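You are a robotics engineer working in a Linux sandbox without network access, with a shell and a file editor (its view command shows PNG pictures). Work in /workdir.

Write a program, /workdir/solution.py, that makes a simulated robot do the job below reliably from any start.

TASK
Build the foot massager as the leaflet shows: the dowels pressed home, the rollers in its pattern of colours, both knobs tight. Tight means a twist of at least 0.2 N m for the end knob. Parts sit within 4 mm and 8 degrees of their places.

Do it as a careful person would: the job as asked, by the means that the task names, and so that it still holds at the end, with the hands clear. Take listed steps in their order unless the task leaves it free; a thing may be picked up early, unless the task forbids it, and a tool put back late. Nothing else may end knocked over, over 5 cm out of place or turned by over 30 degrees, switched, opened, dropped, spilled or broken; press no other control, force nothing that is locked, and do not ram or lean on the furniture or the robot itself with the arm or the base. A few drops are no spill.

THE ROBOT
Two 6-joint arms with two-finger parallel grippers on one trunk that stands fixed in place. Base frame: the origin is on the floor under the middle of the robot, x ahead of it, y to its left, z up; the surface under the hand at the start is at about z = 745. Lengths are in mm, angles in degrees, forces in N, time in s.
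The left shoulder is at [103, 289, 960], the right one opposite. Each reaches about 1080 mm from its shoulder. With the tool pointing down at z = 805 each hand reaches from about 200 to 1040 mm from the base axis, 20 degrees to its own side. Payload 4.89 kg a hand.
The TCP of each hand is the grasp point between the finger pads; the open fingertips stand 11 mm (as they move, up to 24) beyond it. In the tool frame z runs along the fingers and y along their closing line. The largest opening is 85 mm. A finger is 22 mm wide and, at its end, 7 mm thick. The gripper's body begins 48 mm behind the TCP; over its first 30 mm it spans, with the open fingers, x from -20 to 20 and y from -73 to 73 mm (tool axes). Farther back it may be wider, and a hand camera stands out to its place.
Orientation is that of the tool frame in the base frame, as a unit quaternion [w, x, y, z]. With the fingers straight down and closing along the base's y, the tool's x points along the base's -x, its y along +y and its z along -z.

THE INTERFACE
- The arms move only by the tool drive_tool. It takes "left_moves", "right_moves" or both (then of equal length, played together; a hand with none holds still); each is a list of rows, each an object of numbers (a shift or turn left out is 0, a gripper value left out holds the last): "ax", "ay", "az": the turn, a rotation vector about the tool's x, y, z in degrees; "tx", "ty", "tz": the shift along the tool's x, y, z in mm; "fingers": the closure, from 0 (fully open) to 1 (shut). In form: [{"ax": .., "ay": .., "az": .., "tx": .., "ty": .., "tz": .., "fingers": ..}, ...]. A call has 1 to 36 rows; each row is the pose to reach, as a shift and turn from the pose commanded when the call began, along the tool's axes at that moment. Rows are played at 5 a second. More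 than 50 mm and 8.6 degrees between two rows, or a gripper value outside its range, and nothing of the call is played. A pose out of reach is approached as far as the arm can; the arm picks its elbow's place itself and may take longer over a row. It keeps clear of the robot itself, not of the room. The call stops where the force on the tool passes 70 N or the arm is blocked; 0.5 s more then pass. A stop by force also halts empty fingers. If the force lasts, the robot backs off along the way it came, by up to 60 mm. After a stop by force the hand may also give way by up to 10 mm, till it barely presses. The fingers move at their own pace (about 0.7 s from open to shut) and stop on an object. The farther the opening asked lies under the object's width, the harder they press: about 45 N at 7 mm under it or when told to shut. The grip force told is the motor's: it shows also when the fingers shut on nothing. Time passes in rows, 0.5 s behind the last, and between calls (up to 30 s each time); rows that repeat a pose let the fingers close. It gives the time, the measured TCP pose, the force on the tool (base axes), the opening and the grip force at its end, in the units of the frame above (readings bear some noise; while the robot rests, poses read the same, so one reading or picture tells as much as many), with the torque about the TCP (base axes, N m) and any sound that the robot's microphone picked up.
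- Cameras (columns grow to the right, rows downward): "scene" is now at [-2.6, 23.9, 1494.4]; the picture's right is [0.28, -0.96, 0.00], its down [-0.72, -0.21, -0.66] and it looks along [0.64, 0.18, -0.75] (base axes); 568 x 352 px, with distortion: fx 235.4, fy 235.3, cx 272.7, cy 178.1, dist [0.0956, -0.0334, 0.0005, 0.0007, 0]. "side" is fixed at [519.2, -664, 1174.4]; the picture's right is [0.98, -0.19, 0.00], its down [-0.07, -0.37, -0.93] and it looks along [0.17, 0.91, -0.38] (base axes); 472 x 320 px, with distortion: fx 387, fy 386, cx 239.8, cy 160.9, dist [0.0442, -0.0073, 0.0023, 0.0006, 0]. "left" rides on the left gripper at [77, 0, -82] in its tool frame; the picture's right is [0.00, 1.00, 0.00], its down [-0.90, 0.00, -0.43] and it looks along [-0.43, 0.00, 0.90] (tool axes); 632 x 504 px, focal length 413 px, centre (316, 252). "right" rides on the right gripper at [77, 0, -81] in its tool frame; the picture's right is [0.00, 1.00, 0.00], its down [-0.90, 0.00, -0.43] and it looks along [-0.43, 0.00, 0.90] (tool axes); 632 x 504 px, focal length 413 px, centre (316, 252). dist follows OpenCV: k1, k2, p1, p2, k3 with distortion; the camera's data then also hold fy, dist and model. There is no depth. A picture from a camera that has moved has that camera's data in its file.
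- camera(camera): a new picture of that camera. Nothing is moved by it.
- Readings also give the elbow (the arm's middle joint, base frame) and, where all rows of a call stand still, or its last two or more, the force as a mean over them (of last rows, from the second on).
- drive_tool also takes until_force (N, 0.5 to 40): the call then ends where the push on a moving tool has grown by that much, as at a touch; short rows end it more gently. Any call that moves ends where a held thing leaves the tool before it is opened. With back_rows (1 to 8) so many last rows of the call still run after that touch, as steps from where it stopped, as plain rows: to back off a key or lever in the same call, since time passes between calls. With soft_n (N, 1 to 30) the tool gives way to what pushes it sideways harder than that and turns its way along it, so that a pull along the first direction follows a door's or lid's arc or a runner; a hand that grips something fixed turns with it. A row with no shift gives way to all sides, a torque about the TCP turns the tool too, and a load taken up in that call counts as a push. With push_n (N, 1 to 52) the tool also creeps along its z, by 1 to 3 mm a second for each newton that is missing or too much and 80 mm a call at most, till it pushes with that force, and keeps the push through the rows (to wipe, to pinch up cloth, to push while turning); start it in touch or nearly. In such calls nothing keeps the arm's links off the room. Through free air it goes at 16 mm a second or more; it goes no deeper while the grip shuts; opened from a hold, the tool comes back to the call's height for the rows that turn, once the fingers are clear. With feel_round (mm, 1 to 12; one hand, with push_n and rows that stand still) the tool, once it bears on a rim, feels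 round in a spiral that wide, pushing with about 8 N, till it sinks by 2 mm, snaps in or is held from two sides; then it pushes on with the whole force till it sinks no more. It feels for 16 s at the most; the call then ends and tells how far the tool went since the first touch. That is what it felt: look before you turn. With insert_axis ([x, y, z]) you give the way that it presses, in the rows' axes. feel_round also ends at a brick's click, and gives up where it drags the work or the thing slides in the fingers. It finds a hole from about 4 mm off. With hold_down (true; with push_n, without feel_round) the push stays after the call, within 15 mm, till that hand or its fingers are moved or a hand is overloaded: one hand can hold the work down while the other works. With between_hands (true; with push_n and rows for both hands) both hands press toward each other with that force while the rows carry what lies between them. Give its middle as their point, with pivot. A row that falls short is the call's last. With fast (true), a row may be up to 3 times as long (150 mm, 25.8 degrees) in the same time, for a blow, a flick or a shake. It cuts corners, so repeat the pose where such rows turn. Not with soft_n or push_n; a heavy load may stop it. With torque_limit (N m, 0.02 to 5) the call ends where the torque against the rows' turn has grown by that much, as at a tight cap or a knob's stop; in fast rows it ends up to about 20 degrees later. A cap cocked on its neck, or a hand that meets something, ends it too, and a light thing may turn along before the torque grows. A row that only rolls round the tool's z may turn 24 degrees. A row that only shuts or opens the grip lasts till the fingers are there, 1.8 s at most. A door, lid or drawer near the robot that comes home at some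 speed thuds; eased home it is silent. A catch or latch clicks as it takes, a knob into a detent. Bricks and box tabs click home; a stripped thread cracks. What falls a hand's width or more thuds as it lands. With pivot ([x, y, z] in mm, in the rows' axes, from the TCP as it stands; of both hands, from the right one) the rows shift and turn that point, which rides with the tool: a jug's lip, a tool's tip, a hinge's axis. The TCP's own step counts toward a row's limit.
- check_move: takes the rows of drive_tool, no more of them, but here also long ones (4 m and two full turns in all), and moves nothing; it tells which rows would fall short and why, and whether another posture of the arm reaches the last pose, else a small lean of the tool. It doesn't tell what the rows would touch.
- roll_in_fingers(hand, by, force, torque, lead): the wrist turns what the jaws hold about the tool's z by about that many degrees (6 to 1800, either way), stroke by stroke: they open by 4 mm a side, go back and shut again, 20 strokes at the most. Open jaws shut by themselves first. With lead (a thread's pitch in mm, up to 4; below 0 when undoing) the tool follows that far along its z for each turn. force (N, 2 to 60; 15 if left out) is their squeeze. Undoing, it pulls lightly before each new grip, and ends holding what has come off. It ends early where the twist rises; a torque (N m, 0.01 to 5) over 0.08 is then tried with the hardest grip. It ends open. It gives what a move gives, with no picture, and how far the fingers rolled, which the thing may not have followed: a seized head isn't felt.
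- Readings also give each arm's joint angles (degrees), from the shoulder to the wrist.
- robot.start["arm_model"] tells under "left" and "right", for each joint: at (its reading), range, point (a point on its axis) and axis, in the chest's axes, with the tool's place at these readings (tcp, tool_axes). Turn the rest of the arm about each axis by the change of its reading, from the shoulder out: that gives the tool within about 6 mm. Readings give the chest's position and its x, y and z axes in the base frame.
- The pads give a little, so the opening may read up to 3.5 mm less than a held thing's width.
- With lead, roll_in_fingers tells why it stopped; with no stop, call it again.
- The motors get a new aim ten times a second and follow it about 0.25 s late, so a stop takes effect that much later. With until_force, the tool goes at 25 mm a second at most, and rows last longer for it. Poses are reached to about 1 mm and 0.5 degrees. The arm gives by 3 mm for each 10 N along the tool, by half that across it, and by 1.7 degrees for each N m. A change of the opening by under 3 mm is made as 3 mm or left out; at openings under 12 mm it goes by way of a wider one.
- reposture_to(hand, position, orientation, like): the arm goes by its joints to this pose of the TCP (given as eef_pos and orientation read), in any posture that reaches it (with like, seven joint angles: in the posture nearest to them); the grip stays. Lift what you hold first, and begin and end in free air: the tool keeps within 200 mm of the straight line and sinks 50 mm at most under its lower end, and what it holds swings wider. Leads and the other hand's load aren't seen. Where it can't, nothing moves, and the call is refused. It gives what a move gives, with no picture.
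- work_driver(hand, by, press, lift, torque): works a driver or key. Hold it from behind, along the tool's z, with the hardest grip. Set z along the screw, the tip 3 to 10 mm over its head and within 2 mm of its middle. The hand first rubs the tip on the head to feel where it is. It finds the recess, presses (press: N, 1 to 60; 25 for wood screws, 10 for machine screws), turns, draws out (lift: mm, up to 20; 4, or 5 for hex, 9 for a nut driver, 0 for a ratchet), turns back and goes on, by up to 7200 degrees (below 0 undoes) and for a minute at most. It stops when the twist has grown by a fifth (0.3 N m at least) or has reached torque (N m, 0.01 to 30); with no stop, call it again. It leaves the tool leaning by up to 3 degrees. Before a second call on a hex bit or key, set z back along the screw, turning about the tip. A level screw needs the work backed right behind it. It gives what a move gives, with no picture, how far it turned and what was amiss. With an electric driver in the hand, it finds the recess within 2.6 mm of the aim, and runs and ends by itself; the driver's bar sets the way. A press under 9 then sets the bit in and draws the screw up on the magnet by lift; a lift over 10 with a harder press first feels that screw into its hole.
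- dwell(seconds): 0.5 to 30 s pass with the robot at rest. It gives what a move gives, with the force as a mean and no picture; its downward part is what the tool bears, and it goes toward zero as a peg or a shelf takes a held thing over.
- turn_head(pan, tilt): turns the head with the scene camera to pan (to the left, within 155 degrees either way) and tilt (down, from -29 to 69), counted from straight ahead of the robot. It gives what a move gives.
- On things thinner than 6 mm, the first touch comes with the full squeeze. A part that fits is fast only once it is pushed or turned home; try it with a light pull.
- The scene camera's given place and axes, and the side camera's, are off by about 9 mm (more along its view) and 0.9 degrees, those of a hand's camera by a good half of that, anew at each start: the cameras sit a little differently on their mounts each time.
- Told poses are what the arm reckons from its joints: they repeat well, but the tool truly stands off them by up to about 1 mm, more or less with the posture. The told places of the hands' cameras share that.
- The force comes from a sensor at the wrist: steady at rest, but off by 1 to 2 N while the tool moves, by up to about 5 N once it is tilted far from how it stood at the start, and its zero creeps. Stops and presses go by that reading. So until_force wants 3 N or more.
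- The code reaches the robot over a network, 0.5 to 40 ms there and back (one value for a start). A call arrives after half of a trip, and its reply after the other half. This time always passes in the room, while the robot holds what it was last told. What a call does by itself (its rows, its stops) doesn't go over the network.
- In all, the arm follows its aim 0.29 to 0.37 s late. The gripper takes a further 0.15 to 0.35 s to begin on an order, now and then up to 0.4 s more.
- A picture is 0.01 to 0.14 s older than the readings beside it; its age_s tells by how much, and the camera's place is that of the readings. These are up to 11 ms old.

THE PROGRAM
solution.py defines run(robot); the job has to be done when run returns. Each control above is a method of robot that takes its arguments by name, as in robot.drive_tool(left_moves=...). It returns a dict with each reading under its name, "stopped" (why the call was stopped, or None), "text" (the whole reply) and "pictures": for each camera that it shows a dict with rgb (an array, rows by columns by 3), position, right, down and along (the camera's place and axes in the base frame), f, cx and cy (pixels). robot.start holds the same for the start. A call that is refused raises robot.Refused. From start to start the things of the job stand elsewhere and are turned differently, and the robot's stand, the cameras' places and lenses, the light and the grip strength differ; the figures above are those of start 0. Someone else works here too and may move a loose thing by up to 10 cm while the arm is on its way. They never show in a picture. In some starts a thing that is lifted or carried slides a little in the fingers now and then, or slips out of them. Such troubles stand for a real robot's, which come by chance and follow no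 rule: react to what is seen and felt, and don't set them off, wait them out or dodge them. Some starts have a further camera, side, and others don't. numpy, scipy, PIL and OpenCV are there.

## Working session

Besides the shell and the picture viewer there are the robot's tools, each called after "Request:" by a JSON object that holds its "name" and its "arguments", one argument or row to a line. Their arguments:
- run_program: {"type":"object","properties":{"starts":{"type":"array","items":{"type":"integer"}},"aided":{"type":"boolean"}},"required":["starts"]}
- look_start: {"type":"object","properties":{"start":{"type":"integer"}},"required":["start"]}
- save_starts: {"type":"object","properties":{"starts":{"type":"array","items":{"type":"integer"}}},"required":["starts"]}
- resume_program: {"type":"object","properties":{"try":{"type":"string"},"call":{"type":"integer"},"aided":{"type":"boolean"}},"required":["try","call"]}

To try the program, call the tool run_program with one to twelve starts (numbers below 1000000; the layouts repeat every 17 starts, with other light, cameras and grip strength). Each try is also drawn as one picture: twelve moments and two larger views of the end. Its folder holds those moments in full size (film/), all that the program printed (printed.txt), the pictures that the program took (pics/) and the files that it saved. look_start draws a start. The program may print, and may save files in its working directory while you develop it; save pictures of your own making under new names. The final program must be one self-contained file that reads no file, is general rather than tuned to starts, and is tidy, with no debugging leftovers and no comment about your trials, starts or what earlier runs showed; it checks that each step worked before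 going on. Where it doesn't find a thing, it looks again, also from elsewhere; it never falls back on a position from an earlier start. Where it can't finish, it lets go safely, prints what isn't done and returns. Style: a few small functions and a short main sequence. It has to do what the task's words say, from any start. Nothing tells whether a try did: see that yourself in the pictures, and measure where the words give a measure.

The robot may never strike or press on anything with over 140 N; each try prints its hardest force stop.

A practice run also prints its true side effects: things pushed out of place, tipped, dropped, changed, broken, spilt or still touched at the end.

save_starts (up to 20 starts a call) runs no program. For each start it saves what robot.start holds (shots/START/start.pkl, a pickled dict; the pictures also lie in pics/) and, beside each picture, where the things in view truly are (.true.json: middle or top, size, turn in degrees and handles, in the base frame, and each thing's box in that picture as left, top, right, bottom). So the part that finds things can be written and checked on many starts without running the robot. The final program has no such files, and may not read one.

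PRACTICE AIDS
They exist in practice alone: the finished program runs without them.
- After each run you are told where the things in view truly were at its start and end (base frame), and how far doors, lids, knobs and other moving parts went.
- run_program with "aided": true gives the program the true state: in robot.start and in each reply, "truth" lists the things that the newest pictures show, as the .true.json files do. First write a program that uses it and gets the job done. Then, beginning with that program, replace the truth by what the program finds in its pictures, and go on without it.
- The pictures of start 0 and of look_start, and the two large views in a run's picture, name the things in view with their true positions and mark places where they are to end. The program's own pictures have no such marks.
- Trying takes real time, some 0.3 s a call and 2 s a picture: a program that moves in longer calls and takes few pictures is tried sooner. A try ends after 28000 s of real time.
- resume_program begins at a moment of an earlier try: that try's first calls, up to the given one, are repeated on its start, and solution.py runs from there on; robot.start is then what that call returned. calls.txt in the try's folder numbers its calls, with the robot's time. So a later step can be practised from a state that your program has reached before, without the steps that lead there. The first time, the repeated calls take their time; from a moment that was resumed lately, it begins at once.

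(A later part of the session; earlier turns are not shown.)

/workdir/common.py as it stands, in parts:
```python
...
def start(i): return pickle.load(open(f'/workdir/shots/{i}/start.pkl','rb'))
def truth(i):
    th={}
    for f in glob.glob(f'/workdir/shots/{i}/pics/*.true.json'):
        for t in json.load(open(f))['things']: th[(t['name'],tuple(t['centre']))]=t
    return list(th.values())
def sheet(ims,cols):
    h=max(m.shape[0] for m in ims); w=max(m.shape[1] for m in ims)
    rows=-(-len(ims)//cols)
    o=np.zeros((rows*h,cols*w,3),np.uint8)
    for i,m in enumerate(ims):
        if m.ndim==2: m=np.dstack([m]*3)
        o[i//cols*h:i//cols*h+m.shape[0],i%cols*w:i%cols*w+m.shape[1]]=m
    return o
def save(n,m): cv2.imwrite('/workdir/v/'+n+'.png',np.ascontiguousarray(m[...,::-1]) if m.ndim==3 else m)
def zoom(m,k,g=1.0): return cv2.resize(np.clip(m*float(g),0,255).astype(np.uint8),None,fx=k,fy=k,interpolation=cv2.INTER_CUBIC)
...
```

View /workdir/v/a.png

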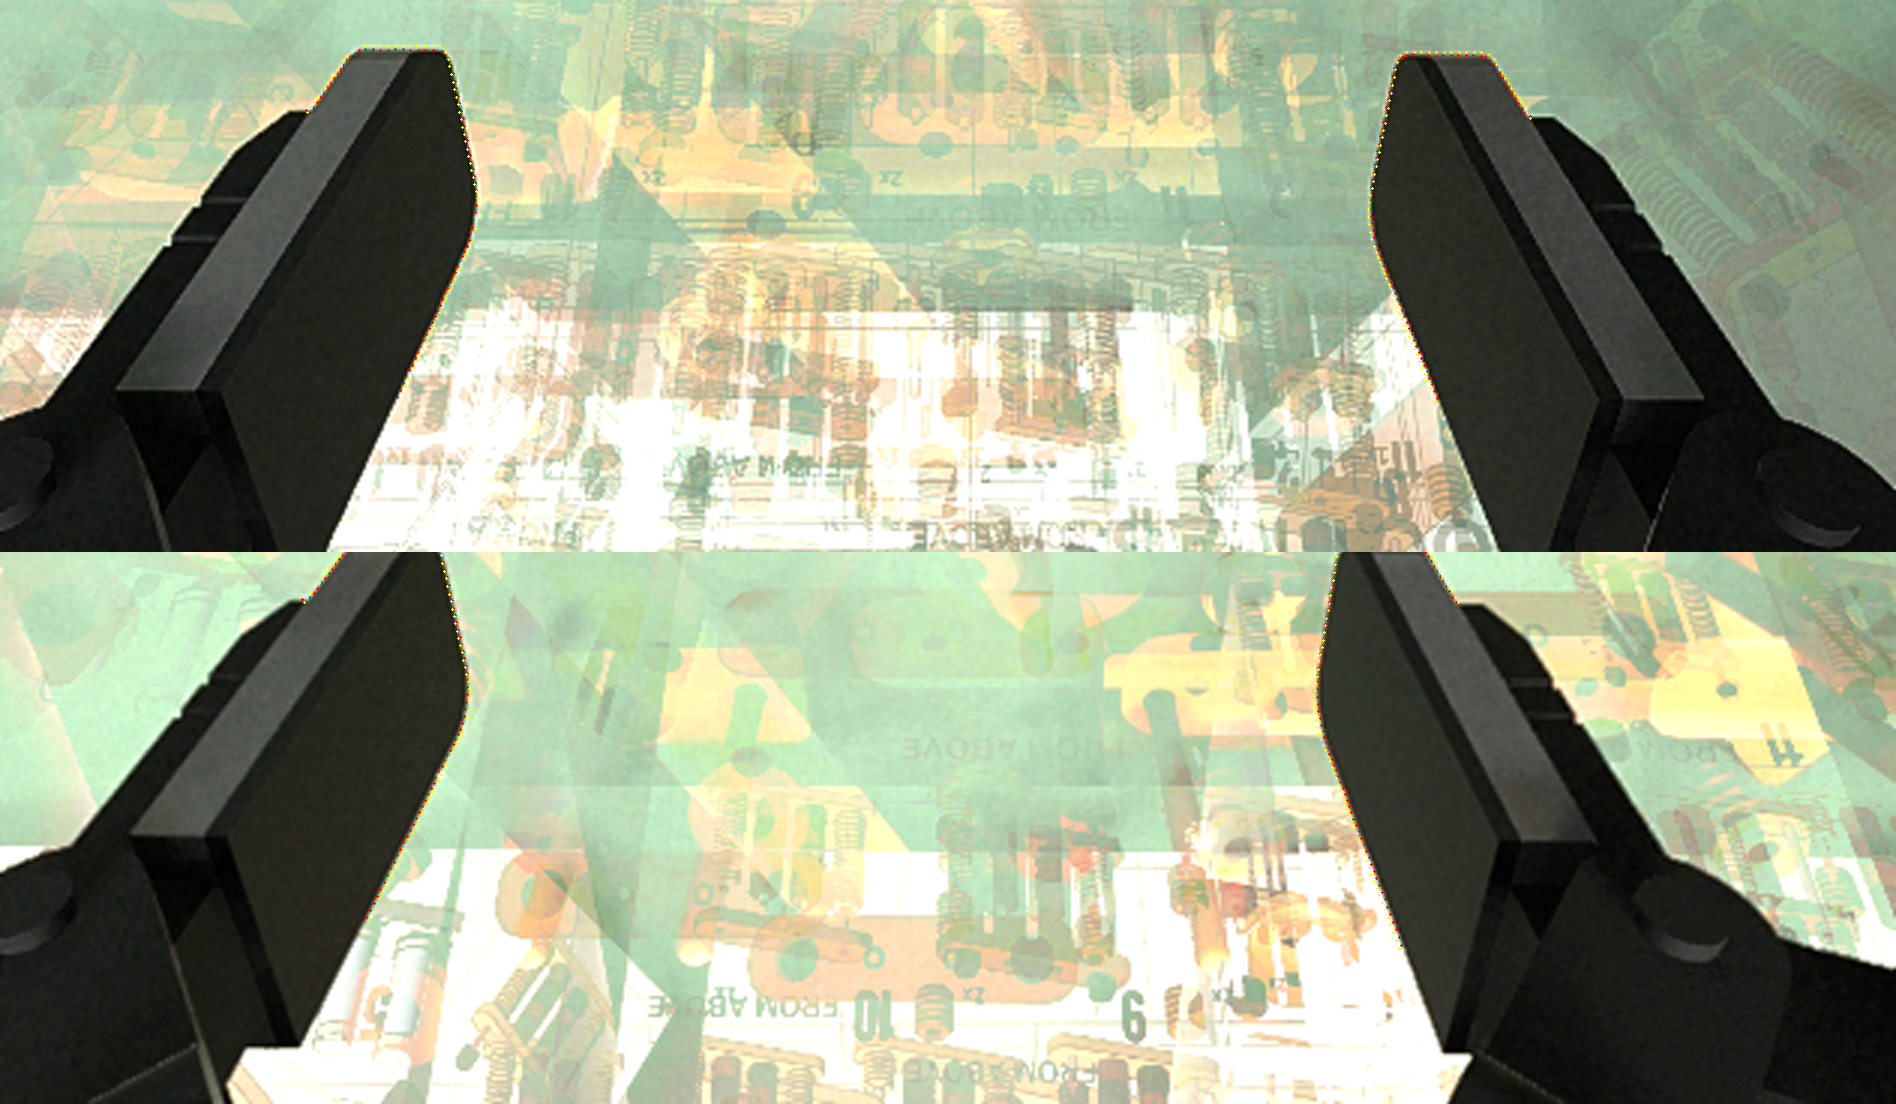

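```bash
cd /workdir && ls && cat common.py && cat lib0.py
```

```text
cal.pkl
cal1.py
cal2.py
common.py
exp1.py
exp2.py
exp3.py
lib0.py
pics
runs
shots
solution.py
start0
t1.py
t2.py
tri.py
v
vis.py
import pickle,cv2,numpy as np,json,glob
def start(i): return pickle.load(open(f'/workdir/shots/{i}/start.pkl','rb'))
def truth(i):
    th={}
    for f in glob.glob(f'/workdir/shots/{i}/pics/*.true.json'):
        for t in json.load(open(f))['things']: th[(t['name'],tuple(t['centre']))]=t
    return list(th.values())
def sheet(ims,cols):
    h=max(m.shape[0] for m in ims); w=max(m.shape[1] for m in ims)
    rows=-(-len(ims)//cols)
    o=np.zeros((rows*h,cols*w,3),np.uint8)
    for i,m in enumerate(ims):
        if m.ndim==2: m=np.dstack([m]*3)
        o[i//cols*h:i//cols*h+m.shape[0],i%cols*w:i%cols*w+m.shape[1]]=m
    return o
def save(n,m): cv2.imwrite('/workdir/v/'+n+'.png',np.ascontiguousarray(m[...,::-1]) if m.ndim==3 else m)
def zoom(m,k,g=1.0): return cv2.resize(np.clip(m*float(g),0,255).astype(np.uint8),None,fx=k,fy=k,interpolation=cv2.INTER_CUBIC)
def data(i):
    f=sorted(glob.glob(f'/workdir/runs/00[34]_start{i}/shots.pkl'))
    return pickle.load(open(f[-1],'rb')) if f else None
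HAVE=[0,1,2,3,4,5,6,7,8,10,11,12]
import numpy as np, cv2, pickle, math, time
from scipy.spatial.transform import Rotation as Rot
UP=np.array([0,0,1.])
def wrap(a): return (a+180)%360-180
def heading(a): return np.array([math.cos(math.radians(a)),math.sin(math.radians(a)),0.])
def azimuth(v): return math.degrees(math.atan2(v[1],v[0]))
def quat_R(q): return Rot.from_quat([q[1],q[2],q[3],q[0]]).as_matrix()
def tool_R(yaw,tilt=0):
    return Rot.from_euler('ZY',[yaw,180+tilt],degrees=True).as_matrix()
class Arm:
    def __init__(s,robot,side):
        s.r=robot; s.side=side; s.read(robot.start)
        m=robot.start['arm_model'][side]
        s.base=np.array(m['point'][0])+robot.start['chest position']
        s.sign=1 if side=='left' else -1
        s.yaw=azimuth(-s.R[:,0]); s.tilt=0
    def read(s,o):
        s.o=o; s.p=np.array(o[s.side+'_eef_pos'],float); s.R=quat_R(o[s.side+'_orientation'])
        s.gap=o[s.side+'_finger_gap']; s.F=np.array(o[s.side+'_force'])
    def ik(s,p,R):
        w=p-242*R[:,2]-s.base
        az=azimuth(w)+s.sign*math.degrees(math.asin(min(1,134/np.hypot(*w[:2]))))
        n=heading(az+90); a=np.cross(R[:,2],n); a/=np.linalg.norm(a)
        v=w-100*a+s.sign*134*n
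        return np.linalg.norm(v), math.degrees(math.atan2(np.cross(a,-R[:,0])@-R[:,2],a@-R[:,0])), az
    def ok(s,p,yaw,tilt=0):
        d,roll,_=s.ik(np.array(p,float),tool_R(yaw,tilt)); return 250<d<800 and abs(roll)<170
    def rows(s,poses,f=None):
        out=[]
        for p,R in poses:
            d=s.R.T@(p-s.p); rv=Rot.from_matrix(s.R.T@R).as_rotvec(degrees=True)
            row=dict(zip(('tx','ty','tz','ax','ay','az'),map(float,[*d,*rv])))
            if f is not None: row['fingers']=f
            out.append(row)
        return out
    def go(s,p,yaw=None,tilt=None,f=None,step=40,hold=1,**kw):
        p=np.array(p,float); yaw=s.yaw if yaw is None else yaw; tilt=s.tilt if tilt is None else tilt
        az0=s.ik(s.p,s.R)[2]; az1=s.ik(p,tool_R(yaw,tilt))[2]
        y0=az0+wrap(s.yaw-az0); y1=az1+wrap(yaw-az1)
        n=max(1,math.ceil(max(np.linalg.norm(p-s.p)/step,math.hypot(y1-y0,tilt-s.tilt)/7.5)))
        poses=[(s.p+(p-s.p)*t,tool_R(y0+(y1-y0)*t,s.tilt+(tilt-s.tilt)*t)) for t in np.arange(1,n+1)/n]
        for q,R in poses[:-1]:
            while s.ik(q,R)[0]>802: q-=heading(azimuth(q-s.base))
        poses+=[poses[-1]]*hold
        for k in range(0,len(poses),36):
            o=s.r.drive_tool(**{s.side+'_moves':s.rows(poses[k:k+36],f)},**kw); s.read(o)
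            if o['stopped']: break
        s.yaw,s.tilt=yaw,tilt
        return o
    def aim(s,target,yaw,tilt,dist,off=25.5):
        R=tool_R(yaw,tilt); a=math.radians(off)
        return np.array(target)-dist*(R@[-math.sin(a),0,math.cos(a)])-R@[77,0,-82]
    def snap(s):
        o=s.r.camera(camera=s.side); p=o['pictures'][s.side]
        p=dict(p,side=s.side,tcp=s.p.copy(),R=s.R.copy(),gap=s.gap,yaw=s.yaw,tilt=s.tilt,truth=o.get('truth'),joints=s.o[s.side+'_joint angles'])
        return p
```

```bash
cd /workdir && cat vis.py && cat t1.py && cat t2.py && cat exp3.py
```

```text
import math, cv2, numpy as np
from scipy.optimize import least_squares
from scipy.spatial.transform import Rotation
UP = np.array([0., 0., 1.])
TABLE = 745.
def heading(a): return np.array([math.cos(math.radians(a)), math.sin(math.radians(a)), 0.])
def turn(v): return Rotation.from_rotvec(v, degrees=True).as_matrix()
def circle(r, z=0., x=0., n=36):
    a = np.linspace(0, 2*np.pi, n, endpoint=False)
    return np.c_[x + r*np.cos(a), r*np.sin(a), np.full(n, z)]
def slab(length, width, r, z):
    a = np.radians([0, 30, 60, 90])
    q = np.c_[length/2 - r + r*np.cos(a), width/2 - r + r*np.sin(a), np.full(4, z)]
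    return np.vstack([q*[i, j, 1] for i in (1, -1) for j in (1, -1)])
BRIGHT, HOLE, DARK, WARM = np.array([[1., 0, 0], [-1, 0, 0], [0, -1, 0], [2, -2, 0]])
FRAME = [(slab(226, 54, 20, 16), BRIGHT)] + [(circle(6.2, 16, x), HOLE) for x in (-27, 27)]
RAIL = [(slab(226, 54, 20, 16), BRIGHT)] + [(circle(r, 16, x), HOLE) for r, x in ((6.8, -27), (6.8, 27), (4.8, -81), (4.8, 81))]

class Picture:
    def __init__(self, data, mount=np.zeros(6)):
        self.data = data
        self.told = np.column_stack([data['right'], data['down'], data['along']])
        self.remount(mount)
        self.rgb = cv2.GaussianBlur(data['rgb'].astype('f4'), (0, 0), .8)
        soft = cv2.GaussianBlur(self.rgb, (0, 0), .9) + 3
        warm, blue = np.log(soft[..., 0]/soft[..., 1]), np.log(soft[..., 2]/soft[..., 1])
        lit = (soft[..., 1] > 35) & (blue < .15)
        table = lit & (warm < np.percentile(warm[lit], 8) + .07)
        self.warm, self.blue = warm - np.median(warm[table]), blue - np.median(blue[table])
        self.light = soft[..., 1]/np.median(soft[table][:, 1])
        self.seen = np.ones(warm.shape, 'u1')
    def remount(self, mount):
        self.position = self.data['position'] + self.told @ mount[:3]
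        self.axes = self.told @ turn(mount[3:])
    def project(self, points):
        d = (points - self.position) @ self.axes
        uv = d[..., :2]/np.maximum(d[..., 2:], 1)
        if 'dist' in self.data:
            r2 = np.minimum((uv**2).sum(-1, keepdims=True), 2.2)
            uv = uv*(1 + self.data['dist'][0]*r2 + self.data['dist'][1]*r2**2)
        return uv*self.data['f'] + [self.data['cx'] - .5, self.data['cy'] - .5]
    def hide(self, body):
        cv2.fillConvexPoly(self.seen, cv2.convexHull(self.project(body).clip(-2000, 2000).astype('i4')), 0)
def read(image, uv, how=cv2.INTER_LINEAR):
    return cv2.remap(image, uv.astype('f4'), None, how)

def trace(pic, local, world, cue, reach):
    uv = pic.project(world)
    i = cv2.convexHull(uv.astype('f4'), returnPoints=False)[:, 0]
    i = np.r_[i, i[0]]
    along = np.r_[0, np.cumsum(np.linalg.norm(np.diff(uv[i], axis=0), axis=1))]
    s = np.linspace(0, along[-1], int(np.clip(along[-1]/2.5, 16, 240)), endpoint=False)
    k = np.searchsorted(along, s, 'right') - 1
    t = ((s - along[k])/(along[k + 1] - along[k]))[:, None]
    a, b = i[k], i[k + 1]
    n = (uv[b] - uv[a])[:, ::-1]*[1, -1]
    n /= np.linalg.norm(n, axis=1, keepdims=True)
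    p = world[a]*(1 - t) + world[b]*t
    u = pic.project(p)
    steps = np.arange(-reach - 1.5, reach + 1.6, .5)
    line = u[:, None] + n[:, None]*steps[:, None]
    rgb = read(pic.rgb, line, cv2.INTER_CUBIC)
    v = rgb @ cue
    fall = (v[:, :-4] - v[:, 4:])/(rgb.mean((1, 2))[:, None] + 10)
    steps = steps[2:-2]
    j = np.argmax(fall[:, 1:-1]*np.exp(-.5*(steps[1:-1]/reach)**2), 1) + 1
    r = np.arange(len(j))
    for _ in range(2):
        j = np.clip(j + (fall[r, j + 1] > fall[r, j]) - (fall[r, j - 1] > fall[r, j]), 1, len(steps) - 2)
    lo, mid, hi = fall[r, j - 1], fall[r, j], fall[r, j + 1]
    off = steps[j] + .25*(lo - hi)/np.minimum(lo - 2*mid + hi, -1e-6)
    shown = read(pic.seen, line, cv2.INTER_NEAREST).all(1)
    good = shown & (mid > .08) & (mid >= lo) & (mid >= hi)
    return (local[a]*(1 - t) + local[b]*t)[good], n[good], (u + n*off[:, None])[good], shown.sum()

def flat(q):
    return turn(UP*q[3]), q[:3]
def fit(pics, shapes, q, spread, pose=flat, reaches=(8, 4, 2)):
    q0 = np.array(q, float); q = q0.copy(); spread = np.array(spread, float); bias = 0.
    for reach in reaches:
        R, p = pose(q)
        edges = [(pic, cue, *trace(pic, body, body @ R.T + p, cue, reach)) for pic in pics for body, cue in shapes]
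        def misses(x):
            R, p = pose(q0 + x[1:]*spread)
            return [((pic.project(m @ R.T + p) - e)*n).sum(1) + x[0]*np.sign(cue[0] + .5*cue[1]) for pic, cue, m, n, e, _ in edges]
        def cost(x):
            m = np.concatenate(misses(x)); c = reach/4
            return np.r_[np.sign(m)*c*np.sqrt(np.log1p((m/c)**2)), x*1.]
        x = least_squares(cost, np.r_[bias, (q - q0)/spread], method='lm').x
        q, bias = q0 + x[1:]*spread, x[0]
    m = misses(x)
    return q, [(abs(a) < 1).sum()/max(e[-1], 1) for a, e in zip(m, edges)], edges, bias, np.median(abs(np.concatenate(m)))
from common import *
from vis import *
import time
np.set_printoptions(suppress=True,precision=2,linewidth=220)
def fingers(p,pic,gap=85):
    for s in (1,-1):
        for pts in ([[x,s*y,z] for x in (-14,14) for y in (gap/2-3,gap/2+17) for z in (16,-30)],[[x,s*y,z] for x in (-20,20) for y in (gap/2-3,80) for z in (-20,-55)]):
            pic.hide(np.array(pts,float)@p['R'].T+p['tcp'])
def coarse(pic,shapes,q):
    R,p=flat(q); pts=slab(200,40,10,16)@R.T+p
    best=None
    g=np.stack(np.meshgrid(np.arange(-110,111,4.),np.arange(-24,25,3.),[16.]),-1).reshape(1,-1,3)
    wood=((pic.warm>.25)&(pic.blue<-.05)).astype('f4')
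    for dx in range(-16,17,2):
        for dy in range(-16,17,2):
            s=read(wood,pic.project(g@R.T+p+[dx,dy,0])).mean()-1e-4*(dx*dx+dy*dy)
            if best is None or s>best[0]: best=(s,dx,dy)
    return q+[best[1],best[2],0,0],best[0]
def calibrate(P,T,zsd=.01,models=('frame','rail')):
    pics=[Picture(p) for p in P]
    for p,pic in zip(P,pics): fingers(p,pic)
    M={'frame':FRAME,'rail':RAIL}
    Q={k:[np.array([*t['centre'][:2],745,t['yaw']]) for t in T if k in t['name']][0] for k in models}
    E=[]
    for pic in pics:
        for j,k in enumerate(models):
            q,s=coarse(pic,M[k],Q[k])
            if s<.6: continue
            q,sup,edges,b,med=fit([pic],M[k],q,[10,10,10,3])
            if sup[0]>.5: E.append((pic,j,edges))
    x=np.r_[np.zeros(8),np.concatenate([Q[k][[0,1,3]] for k in models])]
    pose=lambda x,j:flat(np.array([x[8+3*j],x[9+3*j],745+x[7],x[10+3*j]]))
    for it in range(2):
        def res(x):
            for pic in pics: pic.remount(x[:6])
            out=[]
            for pic,j,edges in E:
                R,p=pose(x,j)
                out+=[((pic.project(m@R.T+p)-e)*n).sum(1)+x[6]*np.sign(cue[0]) for _,cue,m,n,e,_ in edges]
            return np.r_[np.concatenate(out),x[7]/zsd]
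        for sc in (3,.5) if it==0 else (.5,): x=least_squares(res,x,loss='soft_l1',f_scale=sc,x_scale='jac').x
        r=res(x)
        E=[(pic,j,[(pic,cue,*trace(pic,b,b@pose(x,j)[0].T+pose(x,j)[1],cue,2.5)) for b,cue in M[models[j]]]) for pic,j,_ in E]
    return x,np.median(abs(r)),pics,E,Q
if __name__=='__main__':
    out={}
    for i in HAVE:
        for side in ('left','right'):
            P=[p for p in data(i) if p.get('side')==side]
            if len(P)<6: continue
            t=time.time(); x,m,pics,E,Q=calibrate(P,truth(i))
            print(i,side,len(P),len(E),x[:7],'frame err',x[8:11]-Q['frame'][[0,1,3]],round(m,2),round(time.time()-t,1))
            out[i,side]=x
    pickle.dump(out,open('cal.pkl','wb'))
from t1 import *
C=pickle.load(open('cal.pkl','rb'))
ims=[]
for (i,side),x in C.items():
    P=[p for p in data(i) if p.get('side')==side]
    m=np.array([p['R'].T@(p['position']-p['tcp']) for p in P])
    A=Rotation.from_matrix([p['R'].T@np.column_stack([p['right'],p['down'],p['along']]) for p in P]).mean().as_matrix()
    med=np.percentile(np.array([p['rgb'] for p in P]),70,axis=0).astype('u1')
    pic=Picture(dict(P[0],rgb=med,position=m.mean(0),right=A[:,0],down=A[:,1],along=A[:,2]),x[:6])
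    def pad(s):
        a=np.radians([0,22,45,68,90]); prof=[(k*(8+3*np.cos(t)),8+3*np.sin(t)) for t in a for k in (1,-1)]+[(11,-26),(-11,-26)]
        return np.array([[xx,s*y,z] for xx,z in prof for y in (42.55,49.5)])
    pic.seen[455:]=0
    pic.seen[368:,:120]=0; pic.seen[368:,512:]=0
    q,sup,edges,b,md=fit([pic],[(pad(1),DARK),(pad(-1),DARK)],np.zeros(4),[3,3,3,.001],reaches=(6,3,2))
    print(i,side,m.mean(0),A[:,2].round(4),'fingers',q[:3],np.round(sup,2),round(b,2),round(md,2))
    if len(ims)<2:
        im=zoom(med,3,1.8)
        for e in edges:
            for u in e[4]: cv2.circle(im,tuple(((u+.5)*3).astype(int)),1,(255,0,0),-1)
            for u in pic.project(e[2]+q[:3]): cv2.circle(im,tuple(((u+.5)*3).astype(int)),1,(255,255,0),-1)
        ims.append(im[960:])
save('a',np.vstack(ims))
def run(robot):
    L,Rr=Arm(robot,'left'),Arm(robot,'right')
    shots=[]; log=open('log.txt','w')
    def say(tag,o):
        extra=[l for l in o['text'].split('\n') if not l.startswith(('left_','right','chest','head','left joints','t:'))]
        print(tag,'t',o['t'],L.p,'F',L.F,'M',o['left_moment'],'gap',L.gap,o['left_grasp_force'],o['stopped'],extra,file=log,flush=True)
    def go(tag,*a,**k):
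        o=L.go(*a,**k); say(tag,o); return o
    def snap(tag): shots.append(dict(L.snap(),tag=tag))
    def still(tag,n,**k):
        o=robot.drive_tool(left_moves=[{}]*n,**k); L.read(o); say(tag,o); return o
    Rr.go([560,-45,1090]); Rr.go([400,-480,1100])
    for k,(d,h) in enumerate((((811,-19.5),(680,192)),((811,-75.5),(680,138)))):
        tilt=(0,-15)[k]; yaw=(0,-20)[k]
        L.go([*d,980],yaw,tilt,f=.55); snap('dowel_above')
        go('down',[*d,888],until_force=6); go('grip',L.p,f=1,hold=5); snap('dowel_gripped')
        go('lift',[*d,960],step=15); snap('dowel_held')
        L.go([*h,1000],(90,-20)[k]); L.go([*h,915]); go('fine',[*h,915]); snap('dowel_over')
        go('touch',[*h,885],until_force=4,step=5)
        o=still('push15',8,push_n=15,feel_round=3)
        o=still('push30',8,push_n=30); o=still('push45',8,push_n=45);  o=still('push52',8,push_n=52); snap('dowel_in')
        go('open',L.p,f=.6,hold=4); L.go(L.p+UP*100); snap('after')
    todo=[((608,498),30,192,0),((513,244),30,138,0),((588,334),30,192,1.5),((639,-114),30,138,2.5),((554,96),40,246,0),((675,421),40,84,2)]
    for (xy,hh,y,err) in todo:
        L.go([*L.p[:2],1000],tilt=0); L.go([*xy,1000],0,0,f=.3); L.go([*xy,860]); snap('roller_above')
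        L.go([*xy,745+hh+4]); go('grip',L.p,f=1,hold=5); snap('roller_gripped'); L.go([*xy,990]); snap('roller_held')
        top=893 if hh==30 else 909
        L.go([680,y+60,990],90); snap('roller_frame'); L.go([680,y+err,top+hh+12]); go('over',[680,y+err,top+hh+12]); snap('roller_over')
        go('thread err %s'%err,[680,y+err,top-42],until_force=4,step=10); snap('roller_down')
        go('open',L.p,f=.4,hold=4); L.go([*L.p[:2],1000]); snap('after')
    pickle.dump(shots,open('shots.pkl','wb'))
```

View /workdir/start0/pics/000_scene.png

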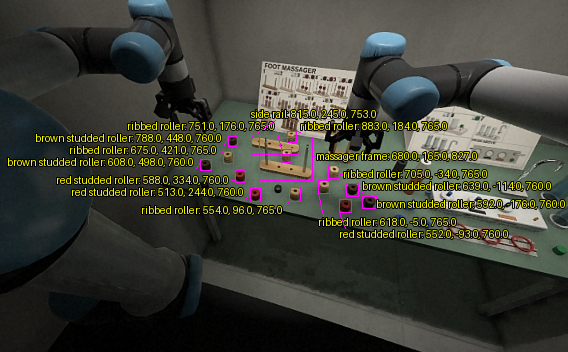

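```bash
cd /workdir && cat exp2.py; python3 -c "
from common import *
ims=[]
for i in range(17):
    s=start(i); m=s['pictures']['scene']['rgb']; m=zoom(m,1,1.3); cv2.putText(m,str(i),(5,25),0,.8,(255,255,0),2); ims.append(m)
save('a',sheet(ims[:9],3)); save('b',sheet(ims[9:],3))
for i in range(17):
    s=start(i); T=truth(i); f=[t for t in T if 'frame' in t['name']]
    print(i,s['head pan, tilt'],s['left_eef_pos'],s['right_eef_pos'],f and (f[0]['centre'],f[0]['yaw']),len(T),list(s['pictures']))
"
```

```text
def run(robot):
    L,Rr=Arm(robot,'left'),Arm(robot,'right')
    shots=[]
    def snap(tag):
        p=Rr.snap(); p.update(tag=tag,ltcp=L.p.copy(),lR=L.R.copy(),lgap=L.gap); shots.append(p)
        p=L.snap(); p.update(tag=tag); shots.append(p)
    L.go([600,230,1080],0,0)
    Rr.go([560,-200,1100]); 
    p=Rr.aim(L.p+UP*50,90,-60,330); print(p,Rr.ik(p,tool_R(90,-60))); Rr.go(p,90,-60); print(Rr.p)
    snap('side')
    L.go(L.p,90,0); snap('front85')
    for f in (.2,.4,.53,.7,.85,1):
        o=L.go(L.p,f=f,hold=5); print(f,L.gap,o['left_grasp_force']); snap('f%.2f'%f)
    L.go(L.p,0,0,f=.53); snap('side40')
    pickle.dump(shots,open('shots.pkl','wb'))
0 [16.0, 48.6] [500.8, 421.9, 1059.0] [558.9, -44.9, 1013.6] ([680.0, 165.0, 827.0], -90.0) 16 ['scene', 'right', 'left', 'side']
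1 [-41.0, 46.2] [473.0, -33.2, 1103.0] [507.5, -540.0, 997.8] ([673.0, -333.0, 827.0], -135.0) 16 ['scene', 'right', 'left', 'side']
2 [15.4, 43.1] [560.6, 482.6, 1091.2] [560.3, 12.6, 1037.8] ([781.0, 204.0, 827.0], -89.0) 16 ['scene', 'right', 'left', 'side']
3 [8.9, 43.4] [491.1, 347.1, 1096.5] [539.0, -153.7, 1048.0] ([755.0, 146.0, 827.0], -93.0) 16 ['scene', 'right', 'left', 'side']
4 [6.8, 44.3] [557.7, 405.8, 1094.2] [605.9, -164.4, 1019.1] ([780.0, 115.0, 827.0], -90.0) 16 ['scene', 'right', 'left', 'side']
5 [13.0, 45.8] [553.7, 467.9, 1091.5] [615.0, -112.4, 1051.3] ([716.0, 205.0, 827.0], -91.0) 16 ['scene', 'right', 'left', 'side']
6 [6.6, 42.9] [387.7, 405.2, 1082.6] [560.3, 2.7, 1055.9] ([797.0, 170.0, 827.0], -79.0) 16 ['scene', 'right', 'left', 'side']
7 [8.3, 42.7] [511.8, 428.2, 993.9] [546.2, -125.8, 1005.4] ([766.0, 89.0, 827.0], -98.0) 16 ['scene', 'right', 'left', 'side']
8 [-1.5, 45.3] [709.8, 350.4, 996.3] [547.4, -122.9, 1005.2] ([730.0, 115.0, 827.0], -90.0) 16 ['scene', 'right', 'left', 'side']
9 [14.3, 50.0] [479.8, 357.9, 1082.9] [558.0, -47.4, 1038.7] ([619.0, 179.0, 827.0], -92.0) 16 ['scene', 'right', 'left', 'side']
10 [6.2, 44.0] [527.3, 369.4, 1091.0] [553.1, -92.7, 1001.0] ([730.0, 115.0, 827.0], -90.0) 16 ['scene', 'right', 'left', 'side']
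11 [10.7, 46.9] [531.4, 394.2, 1029.3] [553.2, -88.9, 1049.7] ([691.0, 225.0, 827.0], -92.0) 16 ['scene', 'right', 'left', 'side']
12 [11.9, 43.7] [557.6, 390.2, 1011.2] [559.4, -32.0, 1061.1] ([717.0, 131.0, 827.0], 100.0) 16 ['scene', 'right', 'left', 'side']
13 [12.5, 46.7] [471.9, 422.0, 1067.6] [559.2, -34.6, 998.6] ([713.0, 173.0, 827.0], -89.0) 16 ['scene', 'right', 'left', 'side']
14 [10.3, 48.0] [419.8, 371.5, 1042.4] [549.2, -112.8, 1080.0] ([683.0, 104.0, 827.0], -94.0) 16 ['scene', 'right', 'left', 'side']
15 [8.0, 45.5] [493.9, 358.2, 997.3] [555.1, -78.7, 1052.0] ([746.0, 152.0, 827.0], 107.0) 16 ['scene', 'right', 'left', 'side']
16 [3.6, 52.9] [577.5, 350.4, 1079.0] [539.4, -153.1, 1079.9] ([510.0, 108.0, 827.0], -94.0) 16 ['scene', 'right', 'left', 'side']
```

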